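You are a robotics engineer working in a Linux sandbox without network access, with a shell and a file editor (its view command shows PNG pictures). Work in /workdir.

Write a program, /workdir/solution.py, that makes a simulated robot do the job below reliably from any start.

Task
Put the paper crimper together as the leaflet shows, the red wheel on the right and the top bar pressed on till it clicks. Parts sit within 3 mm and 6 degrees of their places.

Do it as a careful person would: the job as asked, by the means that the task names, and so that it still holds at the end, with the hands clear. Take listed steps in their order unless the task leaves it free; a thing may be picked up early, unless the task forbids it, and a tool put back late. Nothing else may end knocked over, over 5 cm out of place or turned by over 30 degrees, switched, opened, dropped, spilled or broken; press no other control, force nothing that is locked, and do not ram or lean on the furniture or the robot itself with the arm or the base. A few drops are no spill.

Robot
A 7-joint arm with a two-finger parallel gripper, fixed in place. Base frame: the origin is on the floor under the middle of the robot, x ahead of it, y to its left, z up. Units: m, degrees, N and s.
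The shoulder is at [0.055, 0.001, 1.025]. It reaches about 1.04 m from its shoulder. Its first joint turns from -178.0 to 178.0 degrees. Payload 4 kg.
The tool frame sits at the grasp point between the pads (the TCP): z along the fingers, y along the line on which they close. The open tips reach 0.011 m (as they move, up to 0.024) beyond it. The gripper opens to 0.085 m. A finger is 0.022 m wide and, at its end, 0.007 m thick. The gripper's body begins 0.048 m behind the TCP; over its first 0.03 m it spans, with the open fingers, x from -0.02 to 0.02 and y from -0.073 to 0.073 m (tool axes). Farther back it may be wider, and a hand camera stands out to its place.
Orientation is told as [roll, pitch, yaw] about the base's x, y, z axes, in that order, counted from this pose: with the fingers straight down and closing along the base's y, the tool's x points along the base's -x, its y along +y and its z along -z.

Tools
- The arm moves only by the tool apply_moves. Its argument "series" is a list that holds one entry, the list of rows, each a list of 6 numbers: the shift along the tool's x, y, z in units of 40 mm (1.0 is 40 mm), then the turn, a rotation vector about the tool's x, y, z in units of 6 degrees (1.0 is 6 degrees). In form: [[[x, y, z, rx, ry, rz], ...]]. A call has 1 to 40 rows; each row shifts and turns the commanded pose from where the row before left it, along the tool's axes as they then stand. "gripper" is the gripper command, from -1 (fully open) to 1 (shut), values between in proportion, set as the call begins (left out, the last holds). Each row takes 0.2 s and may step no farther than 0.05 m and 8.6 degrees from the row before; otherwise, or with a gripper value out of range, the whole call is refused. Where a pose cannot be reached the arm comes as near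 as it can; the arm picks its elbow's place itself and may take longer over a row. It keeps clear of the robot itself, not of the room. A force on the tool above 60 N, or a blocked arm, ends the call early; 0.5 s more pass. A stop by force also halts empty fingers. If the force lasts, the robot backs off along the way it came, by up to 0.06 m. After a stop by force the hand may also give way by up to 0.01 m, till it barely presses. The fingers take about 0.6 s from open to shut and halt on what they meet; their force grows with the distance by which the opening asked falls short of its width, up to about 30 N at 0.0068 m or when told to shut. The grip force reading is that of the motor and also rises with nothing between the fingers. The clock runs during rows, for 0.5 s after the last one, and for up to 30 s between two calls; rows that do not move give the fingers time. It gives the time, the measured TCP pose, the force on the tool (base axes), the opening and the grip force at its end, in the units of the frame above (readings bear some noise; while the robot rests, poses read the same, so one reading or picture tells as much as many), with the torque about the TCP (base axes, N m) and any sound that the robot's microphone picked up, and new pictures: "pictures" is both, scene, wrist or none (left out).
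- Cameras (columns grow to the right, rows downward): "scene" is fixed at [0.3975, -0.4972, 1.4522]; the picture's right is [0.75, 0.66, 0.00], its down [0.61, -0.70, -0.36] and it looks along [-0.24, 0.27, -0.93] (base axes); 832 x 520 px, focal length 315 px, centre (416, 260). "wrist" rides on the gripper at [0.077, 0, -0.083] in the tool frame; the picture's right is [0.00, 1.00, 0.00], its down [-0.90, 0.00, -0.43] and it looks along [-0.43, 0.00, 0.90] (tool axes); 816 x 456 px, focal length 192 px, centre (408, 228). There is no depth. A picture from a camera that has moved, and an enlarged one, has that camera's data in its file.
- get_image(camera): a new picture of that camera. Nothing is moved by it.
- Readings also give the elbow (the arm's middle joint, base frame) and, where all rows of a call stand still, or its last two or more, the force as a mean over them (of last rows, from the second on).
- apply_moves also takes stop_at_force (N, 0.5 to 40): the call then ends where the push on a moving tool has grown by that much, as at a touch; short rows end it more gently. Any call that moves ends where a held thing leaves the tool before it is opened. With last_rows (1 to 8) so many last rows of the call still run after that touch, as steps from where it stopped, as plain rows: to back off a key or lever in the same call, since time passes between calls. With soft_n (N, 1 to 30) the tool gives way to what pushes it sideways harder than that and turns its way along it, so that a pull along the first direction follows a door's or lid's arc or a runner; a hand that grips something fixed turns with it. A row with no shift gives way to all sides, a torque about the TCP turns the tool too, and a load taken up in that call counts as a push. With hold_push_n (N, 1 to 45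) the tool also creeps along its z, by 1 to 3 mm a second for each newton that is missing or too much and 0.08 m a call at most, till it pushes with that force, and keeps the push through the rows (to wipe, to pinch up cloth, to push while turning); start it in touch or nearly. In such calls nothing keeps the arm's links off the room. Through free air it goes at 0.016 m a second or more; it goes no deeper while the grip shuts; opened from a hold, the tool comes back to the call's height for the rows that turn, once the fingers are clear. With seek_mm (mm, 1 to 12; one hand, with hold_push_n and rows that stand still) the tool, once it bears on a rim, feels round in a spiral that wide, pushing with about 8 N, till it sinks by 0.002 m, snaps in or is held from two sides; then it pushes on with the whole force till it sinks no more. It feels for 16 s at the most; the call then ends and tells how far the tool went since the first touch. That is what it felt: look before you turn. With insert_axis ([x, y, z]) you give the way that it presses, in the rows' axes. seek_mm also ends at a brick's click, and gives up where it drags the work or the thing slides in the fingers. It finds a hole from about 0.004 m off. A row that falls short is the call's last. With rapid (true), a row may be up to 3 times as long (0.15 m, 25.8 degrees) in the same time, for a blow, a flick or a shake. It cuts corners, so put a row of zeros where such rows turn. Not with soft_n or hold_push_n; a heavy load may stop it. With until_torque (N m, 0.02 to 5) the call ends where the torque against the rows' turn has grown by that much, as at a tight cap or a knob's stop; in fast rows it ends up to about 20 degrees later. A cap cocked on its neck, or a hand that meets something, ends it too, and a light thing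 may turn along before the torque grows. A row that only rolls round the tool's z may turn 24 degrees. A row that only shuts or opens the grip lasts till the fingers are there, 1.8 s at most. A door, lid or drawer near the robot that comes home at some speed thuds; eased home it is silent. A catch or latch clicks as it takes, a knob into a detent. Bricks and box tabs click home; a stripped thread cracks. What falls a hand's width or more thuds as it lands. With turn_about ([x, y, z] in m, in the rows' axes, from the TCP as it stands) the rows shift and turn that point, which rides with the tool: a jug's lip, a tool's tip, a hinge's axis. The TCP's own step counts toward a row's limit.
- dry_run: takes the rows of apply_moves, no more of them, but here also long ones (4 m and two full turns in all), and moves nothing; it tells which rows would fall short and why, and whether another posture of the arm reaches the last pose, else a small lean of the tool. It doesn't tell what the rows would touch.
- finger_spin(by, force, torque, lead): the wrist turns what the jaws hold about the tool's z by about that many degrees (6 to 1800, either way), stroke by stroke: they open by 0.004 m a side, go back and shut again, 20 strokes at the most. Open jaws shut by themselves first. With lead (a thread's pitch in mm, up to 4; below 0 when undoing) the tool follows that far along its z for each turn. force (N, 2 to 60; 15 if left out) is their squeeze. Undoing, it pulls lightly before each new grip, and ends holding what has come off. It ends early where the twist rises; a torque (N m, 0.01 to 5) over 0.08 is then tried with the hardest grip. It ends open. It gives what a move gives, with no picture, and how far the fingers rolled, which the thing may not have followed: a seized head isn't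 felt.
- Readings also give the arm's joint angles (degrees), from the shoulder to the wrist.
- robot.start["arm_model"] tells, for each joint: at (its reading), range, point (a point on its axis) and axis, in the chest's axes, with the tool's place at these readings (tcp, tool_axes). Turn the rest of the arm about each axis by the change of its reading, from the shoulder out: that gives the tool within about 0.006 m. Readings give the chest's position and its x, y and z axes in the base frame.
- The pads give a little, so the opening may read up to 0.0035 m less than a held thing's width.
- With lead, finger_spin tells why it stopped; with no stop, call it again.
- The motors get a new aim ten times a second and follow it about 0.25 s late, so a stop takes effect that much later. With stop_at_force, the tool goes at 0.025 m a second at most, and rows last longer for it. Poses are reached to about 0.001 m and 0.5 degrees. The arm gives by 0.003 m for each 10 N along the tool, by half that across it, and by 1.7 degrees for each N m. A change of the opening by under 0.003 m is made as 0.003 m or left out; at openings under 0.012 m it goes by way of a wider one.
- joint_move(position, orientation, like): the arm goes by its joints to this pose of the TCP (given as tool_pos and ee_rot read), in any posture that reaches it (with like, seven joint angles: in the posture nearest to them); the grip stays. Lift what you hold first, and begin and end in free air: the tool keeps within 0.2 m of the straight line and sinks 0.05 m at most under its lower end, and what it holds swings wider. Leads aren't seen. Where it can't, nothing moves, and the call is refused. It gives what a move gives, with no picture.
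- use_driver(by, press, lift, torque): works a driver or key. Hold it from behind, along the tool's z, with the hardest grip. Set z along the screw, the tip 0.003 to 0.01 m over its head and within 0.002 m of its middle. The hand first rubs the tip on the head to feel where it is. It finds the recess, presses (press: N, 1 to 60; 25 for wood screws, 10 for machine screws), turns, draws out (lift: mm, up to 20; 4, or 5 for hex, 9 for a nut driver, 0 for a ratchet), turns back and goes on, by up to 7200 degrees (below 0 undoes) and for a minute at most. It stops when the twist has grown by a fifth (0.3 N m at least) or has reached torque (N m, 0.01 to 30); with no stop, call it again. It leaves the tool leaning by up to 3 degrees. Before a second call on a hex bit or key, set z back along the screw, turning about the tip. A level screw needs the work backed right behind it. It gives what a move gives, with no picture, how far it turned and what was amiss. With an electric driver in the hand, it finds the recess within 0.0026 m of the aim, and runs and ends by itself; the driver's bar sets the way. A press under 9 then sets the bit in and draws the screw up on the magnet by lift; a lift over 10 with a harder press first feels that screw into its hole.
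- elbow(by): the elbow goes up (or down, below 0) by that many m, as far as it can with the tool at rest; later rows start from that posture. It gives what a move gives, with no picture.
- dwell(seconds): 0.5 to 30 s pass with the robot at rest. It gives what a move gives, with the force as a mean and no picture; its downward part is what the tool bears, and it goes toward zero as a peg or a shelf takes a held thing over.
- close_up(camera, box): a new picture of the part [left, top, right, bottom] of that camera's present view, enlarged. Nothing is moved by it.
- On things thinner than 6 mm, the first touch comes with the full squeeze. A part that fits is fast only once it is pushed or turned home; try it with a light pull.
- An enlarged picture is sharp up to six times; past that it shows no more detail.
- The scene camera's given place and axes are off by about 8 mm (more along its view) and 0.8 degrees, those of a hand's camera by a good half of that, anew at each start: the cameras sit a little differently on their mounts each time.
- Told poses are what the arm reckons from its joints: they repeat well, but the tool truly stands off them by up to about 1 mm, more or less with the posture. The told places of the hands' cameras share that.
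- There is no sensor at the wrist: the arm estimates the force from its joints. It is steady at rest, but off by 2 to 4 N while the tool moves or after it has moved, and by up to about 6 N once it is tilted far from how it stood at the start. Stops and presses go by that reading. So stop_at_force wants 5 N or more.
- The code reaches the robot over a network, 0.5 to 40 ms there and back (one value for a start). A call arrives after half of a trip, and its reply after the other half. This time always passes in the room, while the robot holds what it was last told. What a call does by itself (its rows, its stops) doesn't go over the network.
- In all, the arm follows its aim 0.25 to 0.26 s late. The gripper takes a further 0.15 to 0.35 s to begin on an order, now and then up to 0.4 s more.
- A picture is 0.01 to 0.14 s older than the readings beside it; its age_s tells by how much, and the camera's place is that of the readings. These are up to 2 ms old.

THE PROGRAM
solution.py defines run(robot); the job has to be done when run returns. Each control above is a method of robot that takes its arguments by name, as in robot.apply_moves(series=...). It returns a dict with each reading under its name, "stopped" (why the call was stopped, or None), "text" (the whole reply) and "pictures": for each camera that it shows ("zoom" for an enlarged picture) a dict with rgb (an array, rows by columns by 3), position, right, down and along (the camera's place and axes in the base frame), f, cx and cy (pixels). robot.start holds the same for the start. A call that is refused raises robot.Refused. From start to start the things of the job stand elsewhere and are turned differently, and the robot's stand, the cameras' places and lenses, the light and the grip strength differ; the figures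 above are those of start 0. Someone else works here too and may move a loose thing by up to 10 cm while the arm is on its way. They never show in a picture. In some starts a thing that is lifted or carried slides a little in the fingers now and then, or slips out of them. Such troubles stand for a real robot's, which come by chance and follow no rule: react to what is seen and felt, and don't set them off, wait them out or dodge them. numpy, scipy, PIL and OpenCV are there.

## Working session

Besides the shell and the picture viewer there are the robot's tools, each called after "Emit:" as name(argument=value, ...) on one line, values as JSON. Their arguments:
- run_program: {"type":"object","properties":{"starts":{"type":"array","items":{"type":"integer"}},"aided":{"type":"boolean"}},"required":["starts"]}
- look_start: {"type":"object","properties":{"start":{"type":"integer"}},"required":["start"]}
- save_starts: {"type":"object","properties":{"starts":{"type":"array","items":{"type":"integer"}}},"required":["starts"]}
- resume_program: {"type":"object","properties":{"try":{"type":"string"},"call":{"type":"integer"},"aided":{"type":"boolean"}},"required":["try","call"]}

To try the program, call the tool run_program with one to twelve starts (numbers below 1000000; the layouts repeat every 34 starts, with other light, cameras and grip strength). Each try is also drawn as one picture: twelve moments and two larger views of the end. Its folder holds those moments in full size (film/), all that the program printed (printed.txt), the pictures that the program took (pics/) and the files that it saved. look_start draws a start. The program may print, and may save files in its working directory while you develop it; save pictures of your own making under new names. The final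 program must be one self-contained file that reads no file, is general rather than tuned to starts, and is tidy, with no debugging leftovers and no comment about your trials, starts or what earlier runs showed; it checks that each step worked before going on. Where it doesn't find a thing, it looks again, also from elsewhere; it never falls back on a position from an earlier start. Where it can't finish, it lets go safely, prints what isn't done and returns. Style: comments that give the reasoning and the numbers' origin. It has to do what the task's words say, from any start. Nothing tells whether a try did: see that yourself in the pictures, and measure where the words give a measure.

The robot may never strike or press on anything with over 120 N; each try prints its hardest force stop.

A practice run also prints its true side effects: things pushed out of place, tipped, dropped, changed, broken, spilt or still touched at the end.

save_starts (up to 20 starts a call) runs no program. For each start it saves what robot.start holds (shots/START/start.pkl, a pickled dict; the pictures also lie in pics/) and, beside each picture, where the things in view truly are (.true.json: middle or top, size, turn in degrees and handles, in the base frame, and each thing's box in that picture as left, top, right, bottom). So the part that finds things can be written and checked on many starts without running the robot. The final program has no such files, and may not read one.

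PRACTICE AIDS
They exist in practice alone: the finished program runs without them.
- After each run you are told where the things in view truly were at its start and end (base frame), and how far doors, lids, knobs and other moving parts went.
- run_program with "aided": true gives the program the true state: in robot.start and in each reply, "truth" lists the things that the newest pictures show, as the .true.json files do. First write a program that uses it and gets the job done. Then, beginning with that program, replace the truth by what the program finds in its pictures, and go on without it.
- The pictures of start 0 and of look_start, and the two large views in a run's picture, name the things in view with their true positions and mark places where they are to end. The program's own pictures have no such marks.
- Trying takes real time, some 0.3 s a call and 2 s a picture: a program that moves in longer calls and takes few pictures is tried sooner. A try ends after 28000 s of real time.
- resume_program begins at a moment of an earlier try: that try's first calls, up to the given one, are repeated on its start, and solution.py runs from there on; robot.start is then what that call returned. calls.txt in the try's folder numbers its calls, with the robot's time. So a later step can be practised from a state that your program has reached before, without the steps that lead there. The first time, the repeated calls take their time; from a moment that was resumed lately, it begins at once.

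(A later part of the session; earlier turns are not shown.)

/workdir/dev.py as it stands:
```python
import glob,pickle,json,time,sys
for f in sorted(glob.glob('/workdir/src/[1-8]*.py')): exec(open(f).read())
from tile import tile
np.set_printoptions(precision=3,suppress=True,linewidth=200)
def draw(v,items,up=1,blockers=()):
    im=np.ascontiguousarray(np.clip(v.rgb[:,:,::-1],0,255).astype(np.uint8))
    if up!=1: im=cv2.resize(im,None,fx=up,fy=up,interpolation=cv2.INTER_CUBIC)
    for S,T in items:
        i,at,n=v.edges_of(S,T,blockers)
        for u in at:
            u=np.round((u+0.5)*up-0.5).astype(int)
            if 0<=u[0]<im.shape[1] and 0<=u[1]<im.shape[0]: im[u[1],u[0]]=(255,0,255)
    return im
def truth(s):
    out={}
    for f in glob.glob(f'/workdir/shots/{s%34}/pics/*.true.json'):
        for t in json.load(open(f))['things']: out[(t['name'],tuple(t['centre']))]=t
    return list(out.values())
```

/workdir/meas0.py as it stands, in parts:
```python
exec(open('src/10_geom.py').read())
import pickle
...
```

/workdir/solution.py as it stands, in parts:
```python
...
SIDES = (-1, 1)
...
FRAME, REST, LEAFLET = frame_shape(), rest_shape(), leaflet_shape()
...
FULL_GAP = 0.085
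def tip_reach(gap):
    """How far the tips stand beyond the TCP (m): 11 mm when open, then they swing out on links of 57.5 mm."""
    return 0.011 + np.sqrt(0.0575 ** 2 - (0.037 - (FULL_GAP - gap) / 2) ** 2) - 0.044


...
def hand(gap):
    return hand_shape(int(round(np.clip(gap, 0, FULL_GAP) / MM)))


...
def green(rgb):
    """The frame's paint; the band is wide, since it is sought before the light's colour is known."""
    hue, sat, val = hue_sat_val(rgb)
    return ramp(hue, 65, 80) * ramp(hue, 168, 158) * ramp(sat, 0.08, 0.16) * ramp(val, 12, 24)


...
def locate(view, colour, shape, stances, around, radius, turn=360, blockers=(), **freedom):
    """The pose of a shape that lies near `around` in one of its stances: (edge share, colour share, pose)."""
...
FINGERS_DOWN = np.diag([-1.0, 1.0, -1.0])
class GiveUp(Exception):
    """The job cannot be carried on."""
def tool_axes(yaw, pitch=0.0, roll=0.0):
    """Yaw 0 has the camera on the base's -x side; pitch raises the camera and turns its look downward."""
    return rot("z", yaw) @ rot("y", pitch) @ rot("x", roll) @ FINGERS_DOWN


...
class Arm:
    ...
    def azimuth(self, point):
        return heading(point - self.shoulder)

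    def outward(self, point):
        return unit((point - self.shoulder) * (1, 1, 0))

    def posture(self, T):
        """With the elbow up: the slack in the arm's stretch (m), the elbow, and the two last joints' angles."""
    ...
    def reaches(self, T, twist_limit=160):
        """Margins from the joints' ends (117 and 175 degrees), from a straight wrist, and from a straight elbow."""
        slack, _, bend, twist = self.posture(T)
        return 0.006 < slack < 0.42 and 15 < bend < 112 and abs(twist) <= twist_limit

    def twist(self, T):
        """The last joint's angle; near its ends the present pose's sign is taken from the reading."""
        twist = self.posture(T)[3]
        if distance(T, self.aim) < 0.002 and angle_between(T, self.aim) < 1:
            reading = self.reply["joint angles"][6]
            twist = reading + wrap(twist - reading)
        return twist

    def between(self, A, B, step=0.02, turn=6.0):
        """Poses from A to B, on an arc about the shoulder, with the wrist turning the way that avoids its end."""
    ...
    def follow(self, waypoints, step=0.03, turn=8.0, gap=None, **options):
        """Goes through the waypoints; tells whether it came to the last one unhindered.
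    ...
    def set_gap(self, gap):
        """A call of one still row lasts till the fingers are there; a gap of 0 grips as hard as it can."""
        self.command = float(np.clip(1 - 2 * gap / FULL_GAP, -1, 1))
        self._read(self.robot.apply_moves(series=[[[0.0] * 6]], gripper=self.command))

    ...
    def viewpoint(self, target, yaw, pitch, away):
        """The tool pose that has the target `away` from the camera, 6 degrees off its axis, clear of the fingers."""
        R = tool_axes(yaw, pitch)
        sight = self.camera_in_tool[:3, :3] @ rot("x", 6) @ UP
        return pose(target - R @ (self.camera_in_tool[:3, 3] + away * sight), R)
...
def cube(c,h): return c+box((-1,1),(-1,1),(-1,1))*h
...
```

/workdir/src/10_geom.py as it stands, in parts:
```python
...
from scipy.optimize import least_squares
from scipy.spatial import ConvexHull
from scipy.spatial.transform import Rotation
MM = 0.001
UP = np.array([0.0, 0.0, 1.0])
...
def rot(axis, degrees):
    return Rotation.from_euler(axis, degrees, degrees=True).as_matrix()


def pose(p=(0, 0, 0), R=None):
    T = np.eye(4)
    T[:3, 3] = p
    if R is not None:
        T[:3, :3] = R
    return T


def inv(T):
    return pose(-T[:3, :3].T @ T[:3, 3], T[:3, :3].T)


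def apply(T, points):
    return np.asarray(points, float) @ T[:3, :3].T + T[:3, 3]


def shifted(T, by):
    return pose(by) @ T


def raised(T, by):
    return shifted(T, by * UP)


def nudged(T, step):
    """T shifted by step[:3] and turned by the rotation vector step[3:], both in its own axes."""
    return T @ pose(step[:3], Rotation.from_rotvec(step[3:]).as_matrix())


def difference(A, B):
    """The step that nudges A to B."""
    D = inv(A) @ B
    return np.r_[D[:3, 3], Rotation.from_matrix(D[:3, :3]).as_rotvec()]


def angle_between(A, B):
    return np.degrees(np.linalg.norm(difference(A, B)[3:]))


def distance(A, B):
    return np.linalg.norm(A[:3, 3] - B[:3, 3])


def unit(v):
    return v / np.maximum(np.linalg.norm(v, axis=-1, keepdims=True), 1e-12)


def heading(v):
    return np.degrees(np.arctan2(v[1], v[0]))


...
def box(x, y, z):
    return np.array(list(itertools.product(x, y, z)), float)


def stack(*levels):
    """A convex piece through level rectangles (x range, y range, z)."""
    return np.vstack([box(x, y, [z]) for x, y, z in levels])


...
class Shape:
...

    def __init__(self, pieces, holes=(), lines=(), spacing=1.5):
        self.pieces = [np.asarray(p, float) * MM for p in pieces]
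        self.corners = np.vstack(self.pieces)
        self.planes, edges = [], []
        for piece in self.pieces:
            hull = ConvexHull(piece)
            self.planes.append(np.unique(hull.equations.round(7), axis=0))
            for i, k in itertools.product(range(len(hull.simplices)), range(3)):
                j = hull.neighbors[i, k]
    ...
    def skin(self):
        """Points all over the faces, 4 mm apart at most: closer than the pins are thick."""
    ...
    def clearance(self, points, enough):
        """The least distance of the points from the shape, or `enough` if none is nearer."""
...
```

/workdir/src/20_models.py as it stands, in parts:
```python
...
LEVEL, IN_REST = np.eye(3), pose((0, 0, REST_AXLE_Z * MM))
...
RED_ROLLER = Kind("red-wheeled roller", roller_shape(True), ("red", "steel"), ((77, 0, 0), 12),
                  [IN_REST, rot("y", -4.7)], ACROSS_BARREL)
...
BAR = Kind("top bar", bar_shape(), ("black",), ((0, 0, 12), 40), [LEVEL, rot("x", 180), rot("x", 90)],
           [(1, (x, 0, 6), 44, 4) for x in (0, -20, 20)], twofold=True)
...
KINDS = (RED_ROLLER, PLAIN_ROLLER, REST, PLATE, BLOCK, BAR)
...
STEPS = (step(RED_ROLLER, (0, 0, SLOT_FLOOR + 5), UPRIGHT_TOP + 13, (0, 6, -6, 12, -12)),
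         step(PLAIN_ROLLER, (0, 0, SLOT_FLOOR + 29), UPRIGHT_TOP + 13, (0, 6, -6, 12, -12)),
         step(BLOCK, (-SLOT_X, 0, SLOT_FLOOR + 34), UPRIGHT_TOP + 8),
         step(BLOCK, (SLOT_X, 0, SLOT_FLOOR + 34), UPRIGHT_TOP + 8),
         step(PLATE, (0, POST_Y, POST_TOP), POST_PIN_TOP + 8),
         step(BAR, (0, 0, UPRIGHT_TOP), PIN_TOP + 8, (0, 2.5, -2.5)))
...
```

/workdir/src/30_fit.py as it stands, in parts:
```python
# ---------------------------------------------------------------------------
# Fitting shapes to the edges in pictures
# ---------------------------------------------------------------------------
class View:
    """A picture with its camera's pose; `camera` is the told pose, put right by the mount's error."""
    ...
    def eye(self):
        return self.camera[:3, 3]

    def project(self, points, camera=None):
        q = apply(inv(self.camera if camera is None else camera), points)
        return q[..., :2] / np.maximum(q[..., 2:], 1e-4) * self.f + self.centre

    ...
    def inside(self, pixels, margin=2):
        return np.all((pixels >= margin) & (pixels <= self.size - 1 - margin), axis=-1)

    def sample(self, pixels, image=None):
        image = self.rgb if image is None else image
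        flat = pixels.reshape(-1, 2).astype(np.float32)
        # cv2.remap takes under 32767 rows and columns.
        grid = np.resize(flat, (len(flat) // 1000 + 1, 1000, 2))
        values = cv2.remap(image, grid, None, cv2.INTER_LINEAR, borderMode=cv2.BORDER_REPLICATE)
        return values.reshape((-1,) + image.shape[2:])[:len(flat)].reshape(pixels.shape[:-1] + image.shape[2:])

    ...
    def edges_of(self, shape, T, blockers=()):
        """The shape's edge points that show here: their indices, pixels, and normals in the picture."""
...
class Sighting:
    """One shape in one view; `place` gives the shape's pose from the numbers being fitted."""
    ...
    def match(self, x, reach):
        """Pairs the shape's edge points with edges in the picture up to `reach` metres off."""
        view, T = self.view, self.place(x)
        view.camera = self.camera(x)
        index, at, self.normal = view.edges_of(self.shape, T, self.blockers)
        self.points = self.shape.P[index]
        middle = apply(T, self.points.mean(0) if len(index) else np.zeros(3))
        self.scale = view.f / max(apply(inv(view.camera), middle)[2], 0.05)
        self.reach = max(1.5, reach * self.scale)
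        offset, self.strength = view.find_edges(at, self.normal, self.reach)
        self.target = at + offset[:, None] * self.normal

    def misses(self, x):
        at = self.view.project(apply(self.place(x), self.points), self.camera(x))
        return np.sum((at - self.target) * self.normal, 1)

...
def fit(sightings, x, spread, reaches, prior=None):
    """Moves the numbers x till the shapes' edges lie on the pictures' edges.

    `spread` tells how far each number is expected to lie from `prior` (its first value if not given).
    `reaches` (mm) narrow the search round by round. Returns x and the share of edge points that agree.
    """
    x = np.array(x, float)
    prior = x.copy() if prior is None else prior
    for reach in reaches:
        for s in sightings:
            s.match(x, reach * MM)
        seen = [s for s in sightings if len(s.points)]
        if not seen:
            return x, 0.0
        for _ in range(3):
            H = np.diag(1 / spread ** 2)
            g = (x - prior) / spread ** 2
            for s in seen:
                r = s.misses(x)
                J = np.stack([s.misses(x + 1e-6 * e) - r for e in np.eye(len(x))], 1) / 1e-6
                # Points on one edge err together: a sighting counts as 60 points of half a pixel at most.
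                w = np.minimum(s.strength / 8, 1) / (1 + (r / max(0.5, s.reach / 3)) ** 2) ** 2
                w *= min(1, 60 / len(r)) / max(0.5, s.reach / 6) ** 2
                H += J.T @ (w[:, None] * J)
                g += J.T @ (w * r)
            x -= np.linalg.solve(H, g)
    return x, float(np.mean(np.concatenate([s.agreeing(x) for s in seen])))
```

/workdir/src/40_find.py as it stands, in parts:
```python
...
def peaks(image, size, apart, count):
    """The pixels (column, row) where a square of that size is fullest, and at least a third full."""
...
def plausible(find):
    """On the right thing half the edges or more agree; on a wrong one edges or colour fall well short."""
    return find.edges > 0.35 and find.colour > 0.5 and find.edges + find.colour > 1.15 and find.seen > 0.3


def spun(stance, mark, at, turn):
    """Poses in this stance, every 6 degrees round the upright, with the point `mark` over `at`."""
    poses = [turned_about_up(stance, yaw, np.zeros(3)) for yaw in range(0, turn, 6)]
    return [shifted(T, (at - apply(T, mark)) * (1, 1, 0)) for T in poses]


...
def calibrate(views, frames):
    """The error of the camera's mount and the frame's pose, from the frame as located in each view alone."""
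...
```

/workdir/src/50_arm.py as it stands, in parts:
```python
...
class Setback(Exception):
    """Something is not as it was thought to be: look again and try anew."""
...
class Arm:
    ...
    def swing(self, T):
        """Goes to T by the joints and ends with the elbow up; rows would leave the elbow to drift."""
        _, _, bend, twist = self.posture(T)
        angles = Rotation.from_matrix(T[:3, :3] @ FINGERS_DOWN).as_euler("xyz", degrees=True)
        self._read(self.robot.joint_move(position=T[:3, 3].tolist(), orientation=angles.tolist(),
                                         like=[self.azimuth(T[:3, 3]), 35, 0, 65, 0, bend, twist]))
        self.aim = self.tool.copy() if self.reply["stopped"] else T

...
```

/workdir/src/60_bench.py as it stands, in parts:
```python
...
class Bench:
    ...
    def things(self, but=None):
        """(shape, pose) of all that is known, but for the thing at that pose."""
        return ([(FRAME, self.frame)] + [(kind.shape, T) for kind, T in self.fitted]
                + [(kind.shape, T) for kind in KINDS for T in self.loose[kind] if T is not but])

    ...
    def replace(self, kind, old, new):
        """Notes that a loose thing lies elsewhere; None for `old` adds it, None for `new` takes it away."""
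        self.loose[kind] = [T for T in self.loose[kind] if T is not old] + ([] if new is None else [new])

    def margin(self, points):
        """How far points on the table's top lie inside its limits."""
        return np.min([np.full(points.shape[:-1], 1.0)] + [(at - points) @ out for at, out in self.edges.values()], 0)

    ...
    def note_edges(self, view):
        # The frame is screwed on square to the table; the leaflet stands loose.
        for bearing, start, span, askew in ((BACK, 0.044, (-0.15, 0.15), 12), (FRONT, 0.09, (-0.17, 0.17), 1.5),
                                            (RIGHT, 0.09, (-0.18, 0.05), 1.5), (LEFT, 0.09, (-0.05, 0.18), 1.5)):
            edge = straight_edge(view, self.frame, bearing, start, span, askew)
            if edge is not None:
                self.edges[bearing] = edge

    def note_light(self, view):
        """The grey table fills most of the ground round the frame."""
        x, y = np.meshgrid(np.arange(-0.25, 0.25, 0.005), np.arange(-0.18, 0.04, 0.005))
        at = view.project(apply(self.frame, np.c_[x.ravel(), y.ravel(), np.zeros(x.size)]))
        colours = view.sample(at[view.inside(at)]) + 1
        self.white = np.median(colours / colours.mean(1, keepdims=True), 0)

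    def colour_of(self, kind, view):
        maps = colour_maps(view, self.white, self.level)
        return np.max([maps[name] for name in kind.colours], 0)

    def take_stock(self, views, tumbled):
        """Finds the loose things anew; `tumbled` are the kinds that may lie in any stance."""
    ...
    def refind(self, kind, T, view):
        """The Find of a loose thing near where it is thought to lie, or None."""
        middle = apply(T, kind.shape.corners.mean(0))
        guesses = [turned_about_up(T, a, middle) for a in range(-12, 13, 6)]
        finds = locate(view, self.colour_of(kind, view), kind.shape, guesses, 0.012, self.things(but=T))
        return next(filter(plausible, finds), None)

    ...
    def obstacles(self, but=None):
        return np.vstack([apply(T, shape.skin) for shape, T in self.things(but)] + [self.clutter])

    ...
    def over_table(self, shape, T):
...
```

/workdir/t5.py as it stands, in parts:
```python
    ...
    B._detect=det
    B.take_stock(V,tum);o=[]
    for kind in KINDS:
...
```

View /workdir/v/m.png

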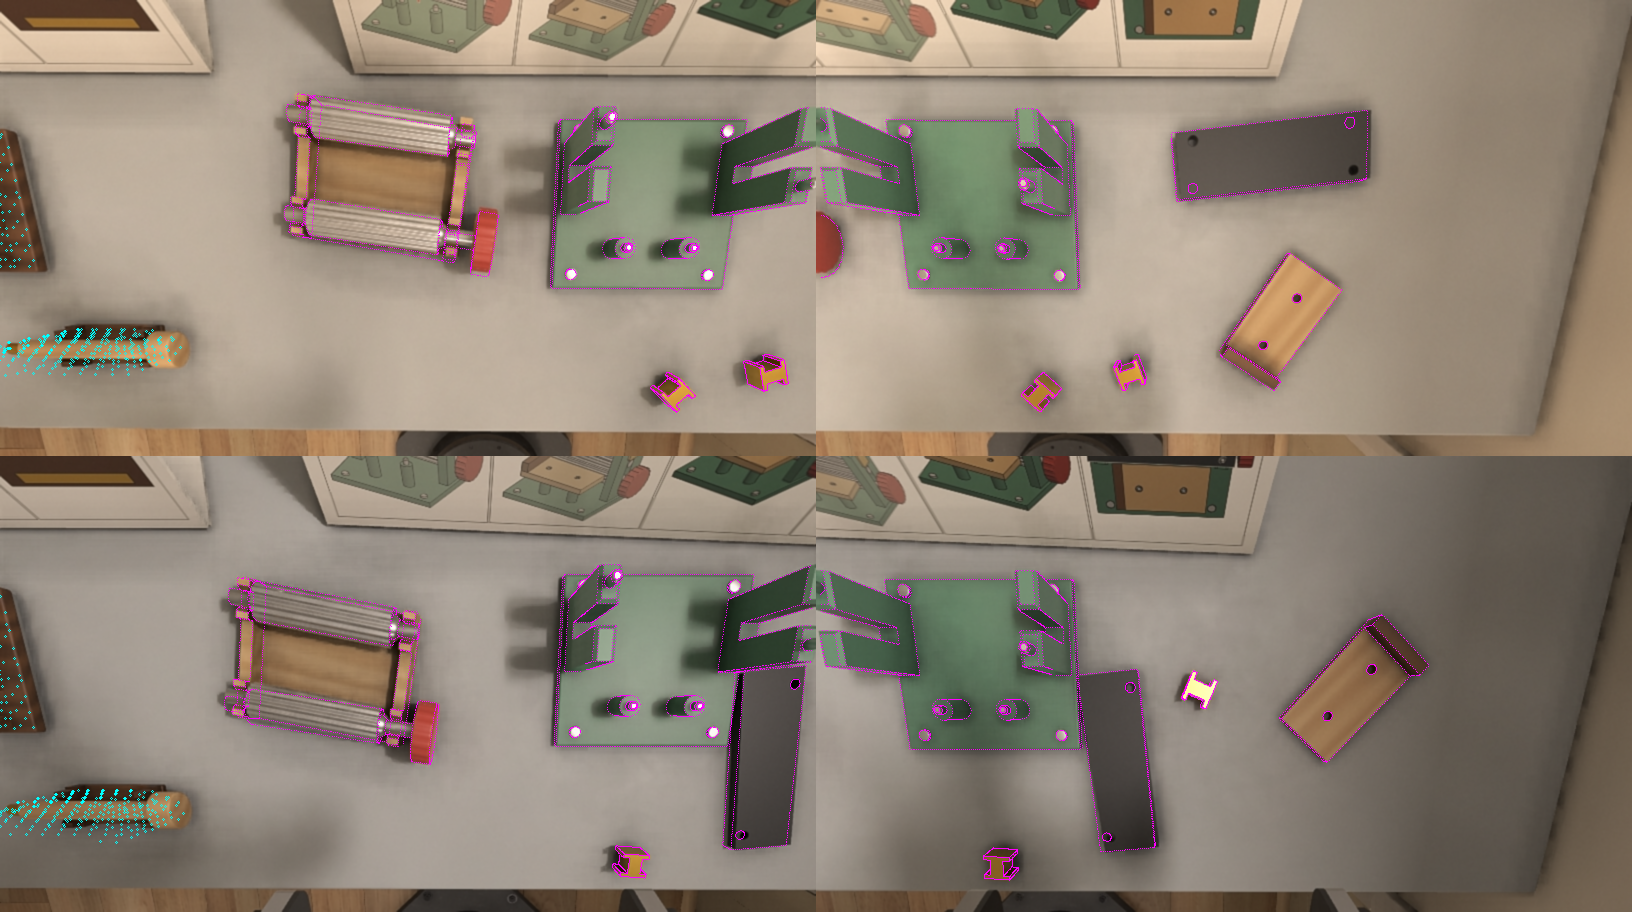

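```bash
cd /workdir; export OMP_NUM_THREADS=1
python - <<'E'
s=open('src/30_fit.py').read()
s=s.replace('''        self.target = at + offset[:, None] * self.normal
''','''        self.target = at + offset[:, None] * self.normal
        # A crease between two faces is faint, and from afar the outline beside it is taken for it.
        crease = self.shape.is_crease(index, apply(inv(T), view.eye))
        self.trust = np.minimum(self.strength / 8, 1) * np.where(crease & (reach > 0.8 * MM), 0.15, 1)
''').replace("w = np.minimum(s.strength / 8, 1) / (1","w = s.trust / (1")
open('src/30_fit.py','w').write(s)
s=open('src/10_geom.py').read()
s+='''
    def is_crease(self, index, eye):
        """Which of these edge points have both their faces turned to the eye."""
        N1, N2, to_eye = self.N1[index], self.N2[index], eye - self.P[index]
        return (np.sum(N1 * to_eye, 1) > 0) & (np.sum(N2 * to_eye, 1) > 0) & (np.sum(N1 * N2, 1) < 0.99)
'''
open('src/10_geom.py','w').write(s)
E
python t5.py U 2 8 0 1 3 4 5 6 7 9 11
cat > src/70_plan.py <<'E'


# ---------------------------------------------------------------------------
# Planning grips and ways
# ---------------------------------------------------------------------------

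LIFT = 0.06             # over a grip; the highest loose thing, the red wheel in the rest, stands 49 mm
PITCHES = (0, 10, -10, 20, -20, 30, -30, 45, -45, 55)

# tool: the pose that takes the part; hold: the part's pose in the tool; gap: the opening on the way down.
Grip = collections.namedtuple("Grip", "cost tool hold width gap")


class Planner:
    """Works out where the hand may go, with the thing at `moving` left out of the obstacles.

    Costs count in degrees of the tool's lean; a millimetre of room short of 8 costs as much as 5.
    """

    def __init__(self, arm, bench, moving=None):
        self.arm, self.bench = arm, bench
        self.obstacles = bench.obstacles(but=moving)

    def room(self, tool, gap, load=None):
        room = self.bench.room(self.obstacles, hand(gap), tool)
        return room if load is None else min(room, self.bench.room(self.obstacles, load[0], tool @ load[1]))

    def strain(self, tool, rise):
        """The cost of the arm's posture for going straight down to this pose; endless where it can't."""
        if not (self.arm.reaches(tool) and self.arm.reaches(raised(tool, rise))):
            return np.inf
        slack, _, _, twist = self.arm.posture(raised(tool, rise))
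        return 0.03 * abs(twist) + 0.5 * max(0, abs(twist) - 130) + max(0, 15 - slack / MM)

    def tightness(self, tool, gap, rise):
        """The cost of what stands near the hand on its way straight down to this pose."""
        room = np.inf
        for height in np.linspace(0, rise, 4):
            room = min(room, self.room(raised(tool, height), gap))
            if room < 1.5 * MM:
                return np.inf
        return 5 * max(0, 8 - room / MM)

    # -- grips ---------------------------------------------------------------

    def grips(self, kind, T):
        """The grips that the arm reaches on a thing lying at T, the cheapest first; room is not yet tested."""
        found = []
        for rank, (axis, middle, width, past) in enumerate(kind.pinches):
            for side, pitch in itertools.product(SIDES, PITCHES if abs(T[2, axis]) < 0.35 else ()):
                y = side * T[:3, axis]
                z = Rotation.from_rotvec(np.radians(pitch) * y).apply(unit(y * y[2] - UP))
                tips = apply(T, np.array(middle) * MM) + past * MM * z
                tool = pose(tips - tip_reach(width * MM) * z, np.c_[np.cross(y, z), y, z])
                # The tips swing farthest out when shut; they must clear the table, and the open hand the thing itself.
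                for rise in np.arange(0, 0.008, 0.001):
                    higher = raised(tool, rise)
                    if (self.bench.over_table(hand(width * MM), higher) > 1.5 * MM and hand((width + 8) * MM).clearance(
                            apply(inv(higher) @ T, kind.shape.skin), 2 * MM) > 1.5 * MM):
                        cost = 8 * rank + abs(pitch) + 2 * rise / MM + self.strain(higher, LIFT)
                        found.append(Grip(cost, higher, inv(higher) @ T, width * MM, None))
                        break
        return sorted((grip for grip in found if grip.cost < np.inf), key=lambda grip: grip.cost)

    def opened(self, grip):
        """The grip with its opening chosen: 8 mm to spare on each side, or 4 where it is cramped."""
        cost, gap = min((self.tightness(grip.tool, grip.width + 2 * spare * MM, LIFT) + 2 * (8 - spare),
                         grip.width + 2 * spare * MM) for spare in (8, 4))
        return grip._replace(cost=grip.cost + cost, gap=gap)

    def landing(self, hold, width, goals, rise):
        """Of the (cost, pose) goals for a held part, the cheapest as (cost, pose); the cost is endless if none fits."""
        best = (np.inf, None)
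        for cost, goal in goals:
            tool = goal @ inv(hold)
            if tool[2, 2] < -0.55 and abs(tool[2, 1]) < 0.35 and self.bench.over_table(hand(width), tool) > MM:
                cost += self.strain(tool, rise)
                if cost < best[0]:
                    cost += self.tightness(tool, width + 8 * MM, rise)
                    best = min(best, (cost, goal), key=lambda pair: pair[0])
        return best

    def seats(self, step):
        turns = [np.eye(4), HALF_TURN] if step.kind.twofold else [np.eye(4)]
        return [(3 * abs(lean), self.bench.frame @ step.seat @ pose(R=rot("x", lean)) @ turn)
                for lean in step.leans for turn in turns]

    def straight_in(self, step, T):
        """The best grip that takes the part from T to its seat at one go, or None."""
        best = None
        for grip in self.grips(step.kind, T):
            limit = np.inf if best is None else best.cost
            if grip.cost < limit:
                grip = grip._replace(cost=grip.cost + self.landing(grip.hold, grip.width, self.seats(step), step.hover)[0])
            if grip.cost < limit:
                grip = self.opened(grip)
            if grip.cost < limit:
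                best = grip
        return best

    # -- laying a part elsewhere ---------------------------------------------

    def free_places(self, kind, stance, near):
        """(cost, pose) for laying a thing on the table in that stance, with room all round and in easy reach."""
        bench, places = self.bench, []
        taken = cKDTree(np.vstack([self.obstacles, apply(bench.frame @ STEPS[0].seat, RED_ROLLER.shape.skin)])[:, :2])
        outline = kind.shape.skin[::7]
        for x, y, yaw in itertools.product(np.arange(-0.3, 0.31, 0.025), np.arange(-0.16, 0.01, 0.02), range(0, 360, 30)):
            T = bench.frame @ pose((x, y, 0), rot("z", yaw)) @ stance
            points = apply(T, outline)
            radius = np.hypot(*(T[:2, 3] - self.arm.shoulder[:2]))
            if 0.4 < radius < 0.72 and bench.margin(points * (1, 1, 0) + bench.level * UP).min() > 0.015:
                room = taken.query(points[:, :2], distance_upper_bound=0.06)[0].min()
                if room > 0.026:
                    places.append((max(0, 50 - room / MM) + 50 * np.linalg.norm(T[:3, 3] - near), T))
        return sorted(places, key=lambda place: place[0])

    def elsewhere(self, step, T):
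        """A grip, and a place from which the part goes straight in; a tumbled part is turned nearer to upright."""
        kind = step.kind
        grips = [grip for grip in map(self.opened, self.grips(kind, T)) if grip.cost < np.inf]
        grips.sort(key=lambda grip: grip.cost)
        stances = [S for S in kind.stances if S is not IN_REST]
        for stance in sorted(stances, key=lambda S: -S[2, 2]) if grips else ():
            upright = stance[2, 2] > 0.9
            if not upright and stance[2, 2] < T[2, 2] + 0.5:
                break
            turns = [np.eye(4), HALF_TURN] if kind.twofold and not upright else [np.eye(4)]
            places = [(cost, place @ turn) for cost, place in self.free_places(kind, stance, T[:3, 3]) for turn in turns]
            for grip in grips:
                for _, place in places[:150]:
                    if (self.landing(grip.hold, grip.width, [(0, place)], LIFT)[0] < 40
                            and (not upright or self.straight_in(step, place))):
                        return grip, place
        return None

    def drag(self, kind, T):
        """For a thing out of reach: the open tips' pose behind it, their gap, and where they draw it to; or None."""
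        out = self.arm.outward(T[:3, 3])
        corners = apply(T, kind.shape.corners) - T[:3, 3]
        gap = np.clip(0.5 * np.ptp(corners @ np.cross(UP, out)), 0, 0.06)
        for pitch in (15, 20, 25, 30, 35, 45):
            R = tool_axes(self.arm.azimuth(T[:3, 3]) + 180, pitch)
            # The leaning fingers reach back over the thing; 30 mm leaves room for that and for their width.
            tool = pose(T[:3, 3] + out * ((corners @ out).max() + 0.03) - tip_reach(gap) * R[:, 2], R)
            tool = raised(tool, 3 * MM - self.bench.over_table(hand(gap), tool))
            if self.strain(tool, LIFT) + self.tightness(tool, gap, LIFT) < 50:
                way = 0.0
                while way < 0.14 and self.bench.margin(T[:3, 3] - out * way + corners).min() > 0.03 and self.bench.room(
                        self.obstacles, kind.shape, shifted(T, -out * (way + 0.01))) > 0.006:
                    way += 0.01
                return (tool, gap, shifted(tool, -out * (way + 0.015))) if way > 0 else None
        return None

    # -- ways through the air ------------------------------------------------

    def eased(self, tool):
        """The pose, drawn in toward the robot as far as it takes to reach it."""
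        for _ in range(40):
            if self.arm.posture(tool)[0] > 0.006:
                break
            tool = shifted(tool, -0.005 * self.arm.outward(tool[:3, 3]))
        return tool

    def way(self, start, goal, gap, load=None):
        """Waypoints up, across and down, as low as leaves a centimetre of room; failing that, the roomiest."""
        ends = min(self.room(start, gap, load), self.room(goal, gap, load), 0.011) - MM
        best = (0.0, None)
        for lift in np.arange(0, 0.22, 0.02):
            a, b = (self.eased(raised(T, max(start[2, 3], goal[2, 3]) + lift - T[2, 3])) for T in (start, goal))
            across = [a] + [self.eased(T) for T in self.arm.between(a, b, 0.03, 8)]
            up_and_down = self.arm.between(start, a) + self.arm.between(b, goal)
            room = min(min(self.room(T, gap, load) for T in across),
                       min(self.room(T, gap, load) for T in up_and_down) + 0.01 - ends)
            if load is not None and min(self.bench.over_table(load[0], T @ load[1]) for T in across) < 0.03:
                continue
            best = max(best, (room, across + [goal]), key=lambda pair: pair[0])
            if room >= 0.01:
                break
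        return best[1]
E
sed -i 's/^from scipy.spatial import ConvexHull/from scipy.spatial import ConvexHull, cKDTree/' src/10_geom.py
cat > src/80_job.py <<'E'


# ---------------------------------------------------------------------------
# The job
# ---------------------------------------------------------------------------

TABLE_HEIGHT = 0.74     # a usual work table; a first guess only, the frame's pictures tell the true height


class Job:
    def __init__(self, robot):
        self.robot = robot
        self.arm = Arm(robot)
        self.bench = None
        self.held = None            # (kind, grip) while a part is in the fingers
        self.tumbled = set()        # kinds that fell, and so may lie any way up
        self.clicked = False

    # -- getting about -------------------------------------------------------

    def travel(self, goal, gap=None, moving=None):
        """Takes the hand, and what it holds, through free air to the goal."""
        arm = self.arm
        load = self.held and (self.held[0].shape, self.held[1].hold)
        planner = Planner(arm, self.bench, moving)
        way = planner.way(arm.aim, goal, max(arm.gap, gap or 0), load)
        if way is None:
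            raise Setback("no free way")
        if not arm.follow(way, gap=gap):
            raise Setback("stopped on the way")
        # The third joint tells how far the elbow has drifted aside.
        if not self.held and abs(arm.reply["joint angles"][2]) > 30 and planner.room(goal, arm.gap) >= 0.012:
            arm.swing(goal)

    def view_from(self, tool, points):
        """An enlarged picture of the points from about that pose."""
        planner = Planner(self.arm, self.bench)
        for _ in range(20):
            tool = planner.eased(tool)
            if planner.room(tool, FULL_GAP) >= 0.012:
                break
            tool = raised(tool, 0.01)
        self.travel(tool, FULL_GAP)
        return self.arm.look(points)

    # -- the first look round ------------------------------------------------

    def green_spots(self, views):
        """Places at table height that are green in the views, the greenest first.

        Something green at another height falls on a different place in each view.
        """
        line = np.arange(-1, 1, 0.005)
        grid = np.stack([*np.meshgrid(line, line), np.full((len(line), len(line)), TABLE_HEIGHT + 0.02)], -1)
        votes = 0
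        for view in views:
            at = view.project(grid)
            votes = votes + view.sample(at, green(view.rgb)) * view.inside(at)
        radius = np.linalg.norm((grid - self.arm.shoulder)[..., :2], axis=-1)
        return [grid[int(v), int(u)] for u, v in peaks(votes * ((radius > 0.3) & (radius < 0.9)), 16, 25, 3)]

    def find_frame(self):
        """Goes over the frame, and returns the picture of it from there and its pose in that picture."""
        arm = self.arm

        def look_down_on(spot):
            # The fingers stay 0.3 m over the table, higher than the leaflets, and the camera looks back at the spot.
            tool = pose(spot - 0.11 * arm.outward(spot), tool_axes(arm.azimuth(spot) + 180))
            tool[2, 3] = TABLE_HEIGHT + 0.31
            while arm.posture(tool)[0] < 0.02:
                tool = shifted(tool, -0.01 * arm.outward(spot))
            arm.swing(tool)

        def searches():
            yield [View(picture) for picture in self.robot.start["pictures"].values()]
            home = arm.azimuth(arm.tool[:3, 3])
            for turn in (0, 45, 90, -45, -90):
                look_down_on(arm.shoulder + rot("z", np.clip(home + turn, -150, 150)) @ (0.55, 0, 0))
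                yield [arm.look()]

        for views in searches():
            for spot in self.green_spots(views):
                look_down_on(spot)
                view = arm.look(spot + box((-0.15, 0.15), (-0.15, 0.15), (0, 0.02)))
                paint, middle = green(view.rgb), FRAME.corners.mean(0)
                for radius in (0.08, 0.02):
                    # The outline changes with the angle of view, so a wide search is followed by a narrow one.
                    finds = locate(view, paint, FRAME, spun(pose(TABLE_HEIGHT * UP), middle, spot, 360), radius, sink=0.01)
                    spot = apply(finds[0].pose, middle) if finds else spot
                if finds and plausible(finds[0]):
                    return view, finds[0].pose
        raise GiveUp("the green frame is not to be seen")

    def measure_frame(self):
        """Looks at the frame from both sides, which tells its pose and how the camera sits on the hand."""
        arm = self.arm
        view, frame = self.find_frame()
        wide = arm.look()
        self.bench = bench = Bench(frame)
        bench.note_edges(wide)
        bench.note_light(wide)
        views, frames = [view], [frame]
        for twist, pitch in ((-70, 25), (0, 5), (70, 25), (40, 0), (-40, 0)):
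            target = apply(bench.frame, (0, -0.02, 0.04))
            tool = arm.viewpoint(target, arm.azimuth(target) + 180 + twist, pitch, 0.23)
            view = self.view_from(tool, apply(bench.frame, FRAME.corners * 1.15))
            finds = locate(view, green(view.rgb), FRAME, [bench.frame], 0.025, sink=0.01, tilt=1)
            if finds and plausible(finds[0]):
                views.append(view)
                frames.append(finds[0].pose)
            if len(views) == 4:
                break
        arm.mount, bench.frame, edges = calibrate(views, frames)
        if len(views) < 4 or edges < 0.45:
            raise GiveUp("the pictures of the frame do not agree")
        wide.camera = nudged(wide.told, arm.mount)
        bench.note_edges(wide)

    def survey(self, kind):
        """Looks over the table, from more and more places till a loose thing of that kind is found."""
        bench, views = self.bench, []
        # (across the table, turn of the camera from the back); from either side, the uprights hide little.
        for lookouts in ([(-0.13, 0), (0.13, 0)], [(0, 60), (0, -60)], [(-0.27, 0), (0.27, 0)]):
            for x, turn in lookouts:
                tool = bench.frame @ pose((x, -0.11, 0.26), tool_axes(turn - 90, 10))
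                ground = box((1.3 * x - 0.22, 1.3 * x + 0.22), (-0.21, 0.1), (0, 0.02))
                views.append(self.view_from(tool, apply(bench.frame, ground)))
            bench.take_stock(views, self.tumbled)
            if not bench.loose[kind] and kind not in self.tumbled:
                self.tumbled.add(kind)
                bench.take_stock(views, self.tumbled)
            if bench.loose[kind]:
                return
        raise GiveUp(f"the {kind.name} is not to be found")

    # -- taking and putting --------------------------------------------------

    def take(self, kind, T, grip):
        """Picks up the thing thought to lie at T, looking at it from above and again between the fingers."""
        arm, bench = self.arm, self.bench
        around = (apply(T, kind.shape.corners)[:, None] + cube(0.015)).reshape(-1, 3)
        self.travel(raised(grip.tool, LIFT), grip.gap)
        find = bench.refind(kind, T, arm.look(around))
        if find is None:
            raise Setback("the part is gone")
        tool = find.pose @ inv(grip.hold)
        tool[2, 3] = max(tool[2, 3], grip.tool[2, 3] - MM)
        bench.replace(kind, T, find.pose)
        if Planner(arm, bench, find.pose).tightness(tool, grip.gap, LIFT) == np.inf:
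            return False
        arm.follow([raised(tool, LIFT), raised(tool, 0.03)], step=0.015)
        there = arm.follow([tool], step=0.005, stop_at_force=8) and bench.refind(kind, find.pose, arm.look(around))
        if not there or distance(there.pose, find.pose) > (grip.gap - grip.width) / 2:
            arm.follow([raised(tool, LIFT)], step=0.015)
            raise Setback("the fingers did not come down round the part")
        arm.set_gap(0)
        bench.replace(kind, find.pose, None)
        self.held = (kind, grip)
        if not (self.holding() and arm.follow([raised(tool, LIFT)], step=0.012) and self.holding()):
            raise Setback("the part was not lifted")
        return True

    def holding(self):
        """The pads give, so the opening reads up to 3.5 mm under the width."""
        return self.held is not None and -4.5 * MM < self.arm.gap - self.held[1].width < 2.5 * MM

    def measure_hold(self, with_frame):
        """How the part sits in the fingers; the frame is fitted in the same picture, so their errors cancel."""
        arm, bench = self.arm, self.bench
        kind, grip = self.held
        T = arm.tool @ grip.hold
        points = (apply(T, kind.shape.corners)[:, None] + cube(0.012)).reshape(-1, 3)
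        view = arm.look(np.vstack([points, apply(bench.frame, FRAME.corners)]) if with_frame else points)
        colour = bench.colour_of(kind, view)
        pads = pose((0, 0, tip_reach(grip.width) - 0.008))

        def place(x):
            return nudged(view.tool @ pads, x) @ inv(pads) @ grip.hold

        # Between flat pads a part can only slide along them and turn about the line on which they close.
        spread = np.array([0.004, 0.0003, 0.004, 0.01, 0.15, 0.01])
        slides = sorted(itertools.product((0, -5, 5), (0, 5, -5, 10), (0, -8, 8, -18, 18)),
                        key=lambda s: np.dot(s, s) - 0.6 * s[2] ** 2)
        best = None
        for along, out, turn in slides:
            x, edges = fit([Sighting(view, kind.shape, place, bench.things())],
                           [along * MM, 0, out * MM, 0, np.radians(turn), 0], spread, [3, 2, 1.3, 0.8, 0.5], np.zeros(6))
            find = appraise(view, colour, kind.shape, place(x), edges, bench.things())
            best = find if best is None or find.merit > best.merit else best
            if best.edges > 0.7:
                break
        if not plausible(best):
            raise Setback("the part is not in the fingers as it should be")
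        self.held = (kind, grip._replace(hold=inv(view.tool) @ best.pose))
        if with_frame:
            others = bench.things()[1:] + [(kind.shape, best.pose)]
            frame, edges = fit_lying([view], FRAME, bench.frame, [1.5, 1, 0.7, 0.5], others, slide=MM, spin=0.2, sink=0.3 * MM)
            return frame @ inv(bench.frame) if edges > 0.45 else np.eye(4)
        return np.eye(4)

    def put(self, goals, hover, with_frame):
        """Brings the held part down onto the best of the goals; returns where it stopped and how far short."""
        arm, planner = self.arm, Planner(self.arm, self.bench)
        correction = np.eye(4)
        for look in range(4):
            kind, grip = self.held
            goal = planner.landing(grip.hold, grip.width, goals, hover)[1]
            if goal is None:
                raise Setback("the part has slid too far in the fingers")
            tool = correction @ goal @ inv(grip.hold)
            near = distance(arm.aim, raised(tool, hover)) < 3 * MM and angle_between(arm.aim, tool) < 2.5
            if look and near:
                break
            if look:
                arm.follow([raised(arm.aim, 0.004), raised(tool, hover + 0.004), raised(tool, hover)], step=0.01, turn=4)
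            else:
                self.travel(raised(tool, hover))
            if not self.holding():
                raise Setback("the part slipped out")
            correction = self.measure_hold(with_frame)
        arm.follow([raised(tool, hover - 0.003)], step=0.005)
        arm.follow([raised(tool, -0.002)], step=0.005, stop_at_force=12)
        if not self.holding():
            raise Setback("the part slipped out")
        return correction @ goal, arm.tool[2, 3] - tool[2, 3]

    def let_go(self, rise):
        """Opens by 4 mm a side and rises straight up; returns where the part was left."""
        arm, (kind, grip) = self.arm, self.held
        T = arm.tool @ grip.hold
        self.held = None
        arm.set_gap(grip.width + 8 * MM)
        arm.follow([Planner(arm, self.bench).eased(raised(arm.aim, rise))], step=0.012)
        return T

    def lay_aside(self, step, T):
        """Moves a part that cannot go straight in from where it lies, or is in the way."""
        planner = Planner(self.arm, self.bench, T)
        plan = planner.elsewhere(step, T)
        if plan is not None:
            if self.take(step.kind, T, plan[0]):
                place, _ = self.put([(0, plan[1])], 0.02, with_frame=False)
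                self.let_go(LIFT)
                self.bench.replace(step.kind, None, place)
            return
        plan = planner.drag(step.kind, T)
        if plan is None:
            raise Setback(f"there is no way to take the {step.kind.name}")
        behind, gap, nearer = plan
        self.travel(raised(behind, LIFT), gap)
        if self.arm.follow([behind], step=0.005, stop_at_force=8):
            self.arm.follow([nearer], step=0.005, stop_at_force=12)
        self.arm.follow([raised(self.arm.aim, LIFT)], step=0.012)
        self.survey(step.kind)

    # -- the leaflet's steps -------------------------------------------------

    def in_the_way(self, step):
        """A loose part beside the frame where the red wheel is to come, with its step; or None."""
        wheel = cKDTree(apply(self.bench.frame @ step.seat, step.kind.shape.skin)[:, :2])
        for other in STEPS[1:] if step.kind is RED_ROLLER else ():
            for T in self.bench.loose[other.kind]:
                if wheel.query(apply(T, other.kind.shape.skin)[:, :2])[0].min() < 0.012:
                    return other, T
        return None

    def seated(self, step, T):
        """Looks whether the part left at T sits within half of what the task allows; returns that and its pose."""
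        view = self.arm.look((apply(T, step.kind.shape.corners)[:, None] + cube(0.015)).reshape(-1, 3))
        T, edges = fit_lying([view], step.kind.shape, T, [3, 2, 1.3, 0.8, 0.5], self.bench.things(),
                             slide=0.002, spin=2, sink=0.002, tilt=2)
        seat = self.bench.frame @ step.seat
        askew = np.degrees(np.arccos(min(1, abs(T[:3, 0] @ seat[:3, 0]))))
        return edges > 0.3 and distance(T, seat) < 2 * MM and askew < 3, T

    def try_step(self, step):
        """One move toward the step: clearing the way, turning the part, or putting it in. Tells if it is done."""
        arm, bench, kind = self.arm, self.bench, step.kind
        if not bench.loose[kind]:
            self.survey(kind)
        if self.in_the_way(step):
            self.lay_aside(*self.in_the_way(step))
            return False
        plans = [(Planner(arm, bench, T).straight_in(step, T), T) for T in bench.loose[kind]]
        grip, T = min(plans, key=lambda plan: plan[0].cost if plan[0] else np.inf)
        if grip is None:
            self.lay_aside(step, T)
            return False
        if not self.take(kind, T, grip):
            return False
        for _ in range(4):
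            seat, short = self.put(Planner(arm, bench).seats(step), step.hover, with_frame=True)
            if short < (6 if kind is BAR else 2) * MM:
                break
            arm.follow([raised(arm.aim, step.hover - short)], step=0.01)
        else:
            raise Setback("the part does not go in")
        T = self.let_go(max(step.hover, 0.04))
        sits, T = self.seated(step, T)
        bench.fitted.append((kind, T))
        return True

    def do(self, step):
        for _ in range(12):
            try:
                if self.try_step(step):
                    return
            except Setback as why:
                print("setback", why)
                raise GiveUp("setback")
        raise GiveUp(f"the {step.kind.name} would not go in")

    def work(self):
        self.measure_frame()
        for step in STEPS:
            self.do(step)


def run(robot):
    job = Job(robot)
    try:
        job.work()
    except GiveUp as why:
        print(f"Not finished: {why}.")
E
cat > src/x_debug.py <<'E'


import time as _t, traceback as _tb, pickle as _pk
np.set_printoptions(precision=2,suppress=True,linewidth=200)
_L=open('log.txt','w');_S={'n':0,'view':None,'job':None}
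def _log(*a):
    j=_S['job'];print(f"[{j.arm.reply['time']:.0f}s c{_t.process_time():.0f}]" if j else '',*a,file=_L,flush=True)
def _rel(T):
    b=_S['job'].bench
    if T is None: return None
    D=inv(b.frame)@T if b else T
    return str(np.round(D[:3,3]*1000,1))+str(np.round(Rotation.from_matrix(D[:3,:3]).as_euler('xyz',degrees=True),1))
def _draw(v,items,name):
    im=np.ascontiguousarray(np.clip(v.rgb[:,:,::-1],0,255).astype(np.uint8))
    for k,(S,T) in enumerate(items):
        i,at,n=v.edges_of(S,T,[x for j,x in enumerate(items) if j!=k])
        for u in np.round(at).astype(int): im[u[1]:u[1]+2,u[0]]=(255,0,255)
    _S['n']+=1;cv2.imwrite(f"d{_S['n']:02d}_{name}.jpg",im,[1,90]);return _S['n']
def _wrap(cls,name,after=None,before=None):
    f=getattr(cls,name)
    def g(self,*a,**k):
        if before: before(self,*a,**k)
        r=f(self,*a,**k)
        if after: after(self,r,*a,**k)
        return r
    setattr(cls,name,g)
_wrap(Job,'__init__',lambda s,r,*a:_S.update(job=s))
def _mv(s,r,*a,**k):
    R=s.reply;_log('  move',r,_rel(s.tool@pose(R=FINGERS_DOWN)),'gap',round(s.gap*1000,1),'F',R['force'],'j',np.round(R['joint angles']).astype(int),R['stopped'] or '',[l for l in R['text'].splitlines() if 'sound' in l or 'reach' in l] or '')
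_wrap(Arm,'follow',_mv);_wrap(Arm,'swing',_mv);_wrap(Arm,'set_gap',_mv)
_wrap(Arm,'look',lambda s,r,*a:_S.update(view=r))
def _F(f): return None if f is None else f'e{f.edges:.2f} c{f.colour:.2f} s{f.seen:.2f} {_rel(f.pose)}'
def _keep(name,*o):
    if _KEEP: _pk.dump(o,open(f"k{_S['n']:02d}_{name}.pkl",'wb'))
_KEEP=False
_wrap(Bench,'refind',lambda s,r,kind,T,v:_log('refind',kind.name,_F(r),_draw(v,[(kind.shape,r.pose if r else T)],'refind')))
def _stock(s,r,views,*a):
    _log('stock',[(k.name[:5],_rel(T)) for k in KINDS for T in s.loose[k]],[_draw(v,s.things(),'stock') for v in views[-2:]],{k:int(np.linalg.norm(apply(inv(s.frame),a))*1000) for k,(a,o) in s.edges.items()})
_wrap(Bench,'take_stock',_stock)
_wrap(Job,'measure_frame',lambda s,r:_log('frame',s.bench.frame[:3,3]*1000,heading(s.bench.frame[:3,0]),'mount',s.arm.mount[:3]*1000,np.degrees(s.arm.mount[3:])))
def _pitch(T): return round(float(np.degrees(np.arcsin(T[2,0]))))
_wrap(Job,'take',None,lambda s,kind,T,g:_log('TAKE',kind.name,_rel(T),'cost',round(g.cost),'pitch',_pitch(g.tool),'w',g.width,'gap',round(g.gap,3)))
_ap=appraise
def appraise(*a):
    f=_ap(*a);_S.setdefault('finds',[]).append(f);return f
_mh=Job.measure_hold
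def _measure(s,*a,**k):
    _S['finds']=[];h0=s.held[1].hold
    try:
        c=_mh(s,*a,**k)
    except Setback:
        b=max(_S['finds'],key=lambda f:f.merit);_log('hold FAIL',_F(b),_draw(_S['view'],[(s.held[0].shape,b.pose)],'hold'));raise
    b=max(_S['finds'],key=lambda f:f.merit);d=difference(h0,s.held[1].hold);fr=difference(s.bench.frame,c@s.bench.frame)
    _log('hold',_F(b),'tries',len(_S['finds']),'slid',d[:3]*1000,np.degrees(d[3:]),'frame',fr[:3]*1000,round(np.degrees(fr[5]),2),_draw(_S['view'],[(s.held[0].shape,b.pose),(FRAME,c@s.bench.frame)]+s.bench.things()[1:],'hold'))
    return c
Job.measure_hold=_measure
_wrap(Job,'put',lambda s,r,*a,**k:_log('PUT',_rel(r[0]),'short',round(r[1]*1000,1)))
_fl=fit_lying
def fit_lying(*a,**k):
    r=_fl(*a,**k);_S['edges']=r[1];return r
_wrap(Job,'seated',lambda s,r,step,T:_log('seated',r[0],_rel(r[1]),'e',round(_S['edges'],2),_draw(_S['view'],[(step.kind.shape,r[1])]+s.bench.things(),'seated')))
_wrap(Job,'lay_aside',None,lambda s,step,T:_log('ASIDE',step.kind.name,_rel(T)))
_si=Setback.__init__
def _sb(self,*a): _si(self,*a);_log('SETBACK',*a)
Setback.__init__=_sb
_run=run
def run(robot):
    try: _run(robot)
    except Exception: _log(_tb.format_exc());print('CRASH',_tb.format_exc()[-300:])
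    _log('END')
E
cat > mk.sh <<'E'
cd /workdir; cat src/[1-8]*.py src/x_debug.py > solution.py; python -m py_compile solution.py; wc -l solution.py
E
sh mk.sh
```

```text
2 red 0.56 0.89 e2 | pla 0.60 0.93 e1 | rol 0.52 0.87 e3 | fee 0.88 0.96 e1 | bea 0.95 0.79 e1 | bea 0.78 0.80 e1 | top 0.46 0.99 e4 488 9.4 [68, 201, 447] [70, 201, 447]
8 red 0.36 0.91 e3 | pla 0.53 0.93 e1 | rol 0.63 0.88 e-1 | fee 0.88 0.96 e0 | bea 0.83 0.80 e1 | bea 0.90 0.62 e1 | top 0.43 0.97 e2 464 8.2 [59, 199, 447] [67, 199, 447]
0 red 0.72 0.82 e1 | pla 0.62 0.82 e2 | rol 0.67 0.94 e-1 | fee 0.87 0.96 e2 | bea 0.89 0.75 e1 | bea 0.58 0.69 e1 | top 0.99 0.99 e2 476 7.9 [69, 199, 447] [69, 200, 445]
1 red 0.43 0.92 e4 | pla 0.48 0.89 e2 | rol 0.49 0.85 e3 | fee 0.96 0.97 e1 | bea 0.90 0.76 e1 | bea 0.77 0.55 e1 | top 0.95 1.00 e1 456 8.0 [71, 199, 445] [71, 198, 447]
3 red 0.56 0.88 e2 | pla 0.56 0.88 e2 | rol 0.71 0.86 e2 | fee 0.92 0.96 e1 | bea 1.00 0.77 e2 | bea 0.94 0.77 e2 | top 0.79 1.00 e3 500 8.0 [67, 199] [68, 199, 447]
4 red 0.51 0.89 e1 | pla 0.57 0.92 e2 | rol 0.71 0.88 e-1 | fee 0.70 0.96 e1 | bea 0.82 0.82 e1 | bea 0.78 0.77 e0 | top 0.68 1.00 e0 456 7.7 [68, 199, 447] [71, 199, 447]
5 red 0.51 0.82 e2 | pla 0.54 0.86 e2 | rol 0.43 0.90 e-1 | fee 0.84 0.97 e1 | bea 0.66 0.73 e2 | bea 0.62 0.62 e2 | top 0.92 1.00 e1 484 8.5 [56, 199, 447] [59, 199, 447]
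6 red 0.66 0.87 e1 | pla 0.70 0.89 e1 | rol 0.73 0.89 e1 | fee 0.85 0.95 e0 | bea 0.97 0.69 e0 | bea 0.66 0.73 e0 | top 0.82 0.99 e1 464 8.3 [77, 199, 449] [79, 201, 447]
7 red 0.77 0.88 e1 | pla 0.59 0.87 e1 | rol 0.71 0.88 e-1 | fee 0.91 0.96 e1 | bea 0.92 0.76 e0 | bea 0.91 0.66 e1 | top 0.93 0.99 e1 468 6.7 [72, 199, 447] [74, 199, 447]
9 red 0.73 0.89 e1 | pla 0.48 0.93 e1 | rol 0.51 0.89 e-1 | fee 0.80 0.97 e1 | bea 0.94 0.81 e1 | bea 0.81 0.77 e1 | top 0.92 0.98 e1 448 7.6 [58, 199, 447] [55, 201, 447]
11 red 0.73 0.75 e1 | pla 0.63 0.85 e1 | rol 0.67 0.87 e-1 | fee 0.80 0.96 e1 | bea 0.92 0.79 e1 | bea 0.79 0.80 e1 | top 0.91 1.00 e1 456 7.4 [64, 199, 447] [64, 199, 447]
1617 solution.py
```

Emit:
run_program(starts=[2,7])

```text
start 2: the program ran to its end; ended at 163 s after 78 calls; force stops 0; side effects: crimper block0 is still touched; picture: runs/011_start2/film.png
truly, at the start (base frame, m): red-wheeled roller middle [0.333, 0.468, 0.767], turned 98.0 degrees; plain fluted roller middle [0.377, 0.516, 0.767], turned 80.0 degrees; bearing block middle [0.464, 0.187, 0.752], turned -25.0 degrees; bearing block middle [0.402, 0.226, 0.752], turned 1.0 degrees; feed plate middle [0.575, 0.132, 0.75], turned 12.0 degrees; top bar middle [0.649, 0.226, 0.746], turned -39.0 degrees; spindle middle [0.107, 0.568, 0.764], turned -45.0 degrees; roller rest middle [0.352, 0.496, 0.754], turned -52.0 degrees; spindle rest middle [0.111, 0.564, 0.752], turned -45.0 degrees; crimper leaflet middle [0.596, 0.468, 0.88], turned -45.0 degrees; dispenser stand middle [0.108, 0.716, 0.772], turned -45.0 degrees; red end knob middle [-0.006, 0.673, 0.749], turned 45.0 degrees
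truly, at the end (base frame, m): red-wheeled roller middle [0.497, 0.354, 0.774], turned -135.0 degrees; plain fluted roller middle [0.489, 0.363, 0.798], turned -136.0 degrees; bearing block middle [0.451, 0.402, 0.853], turned -45.0 degrees; bearing block middle [0.402, 0.226, 0.752], turned 1.0 degrees; feed plate middle [0.575, 0.132, 0.75], turned 12.0 degrees; top bar middle [0.649, 0.226, 0.746], turned -39.0 degrees; crimper leaflet middle [0.596, 0.468, 0.88], turned -45.0 degrees; roller rest middle [0.35, 0.495, 0.754], turned -53.0 degrees; spindle middle [0.107, 0.568, 0.764], turned -45.0 degrees; spindle rest middle [0.111, 0.564, 0.752], turned -45.0 degrees
setback the part does not go in
Not finished: setback.

start 7: the program ran to its end; ended at 49 s after 21 calls; force stops 0; side effects: none; picture: runs/011_start7/film.png
truly, at the start (base frame, m): red-wheeled roller middle [0.439, 0.472, 0.767], turned 131.0 degrees; plain fluted roller middle [0.449, 0.536, 0.767], turned 113.0 degrees; bearing block middle [0.336, 0.433, 0.752], turned -19.0 degrees; bearing block middle [0.598, 0.259, 0.752], turned 2.0 degrees; feed plate middle [0.704, 0.106, 0.75], turned -11.0 degrees; top bar middle [0.732, 0.23, 0.746], turned 146.0 degrees; spindle middle [0.248, 0.568, 0.764], turned -45.0 degrees; spindle rest middle [0.253, 0.564, 0.752], turned -45.0 degrees
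truly, at the end (base frame, m): red-wheeled roller middle [0.439, 0.472, 0.767], turned 131.0 degrees; plain fluted roller middle [0.449, 0.536, 0.767], turned 113.0 degrees; bearing block middle [0.336, 0.433, 0.752], turned -19.0 degrees; bearing block middle [0.598, 0.259, 0.752], turned 2.0 degrees; feed plate middle [0.704, 0.106, 0.75], turned -11.0 degrees; top bar middle [0.734, 0.233, 0.746], turned 146.0 degrees; crimper leaflet middle [0.741, 0.47, 0.88], turned -45.0 degrees; roller rest middle [0.439, 0.506, 0.754], turned -19.0 degrees
setback the part was not lifted
Not finished: setback.
```

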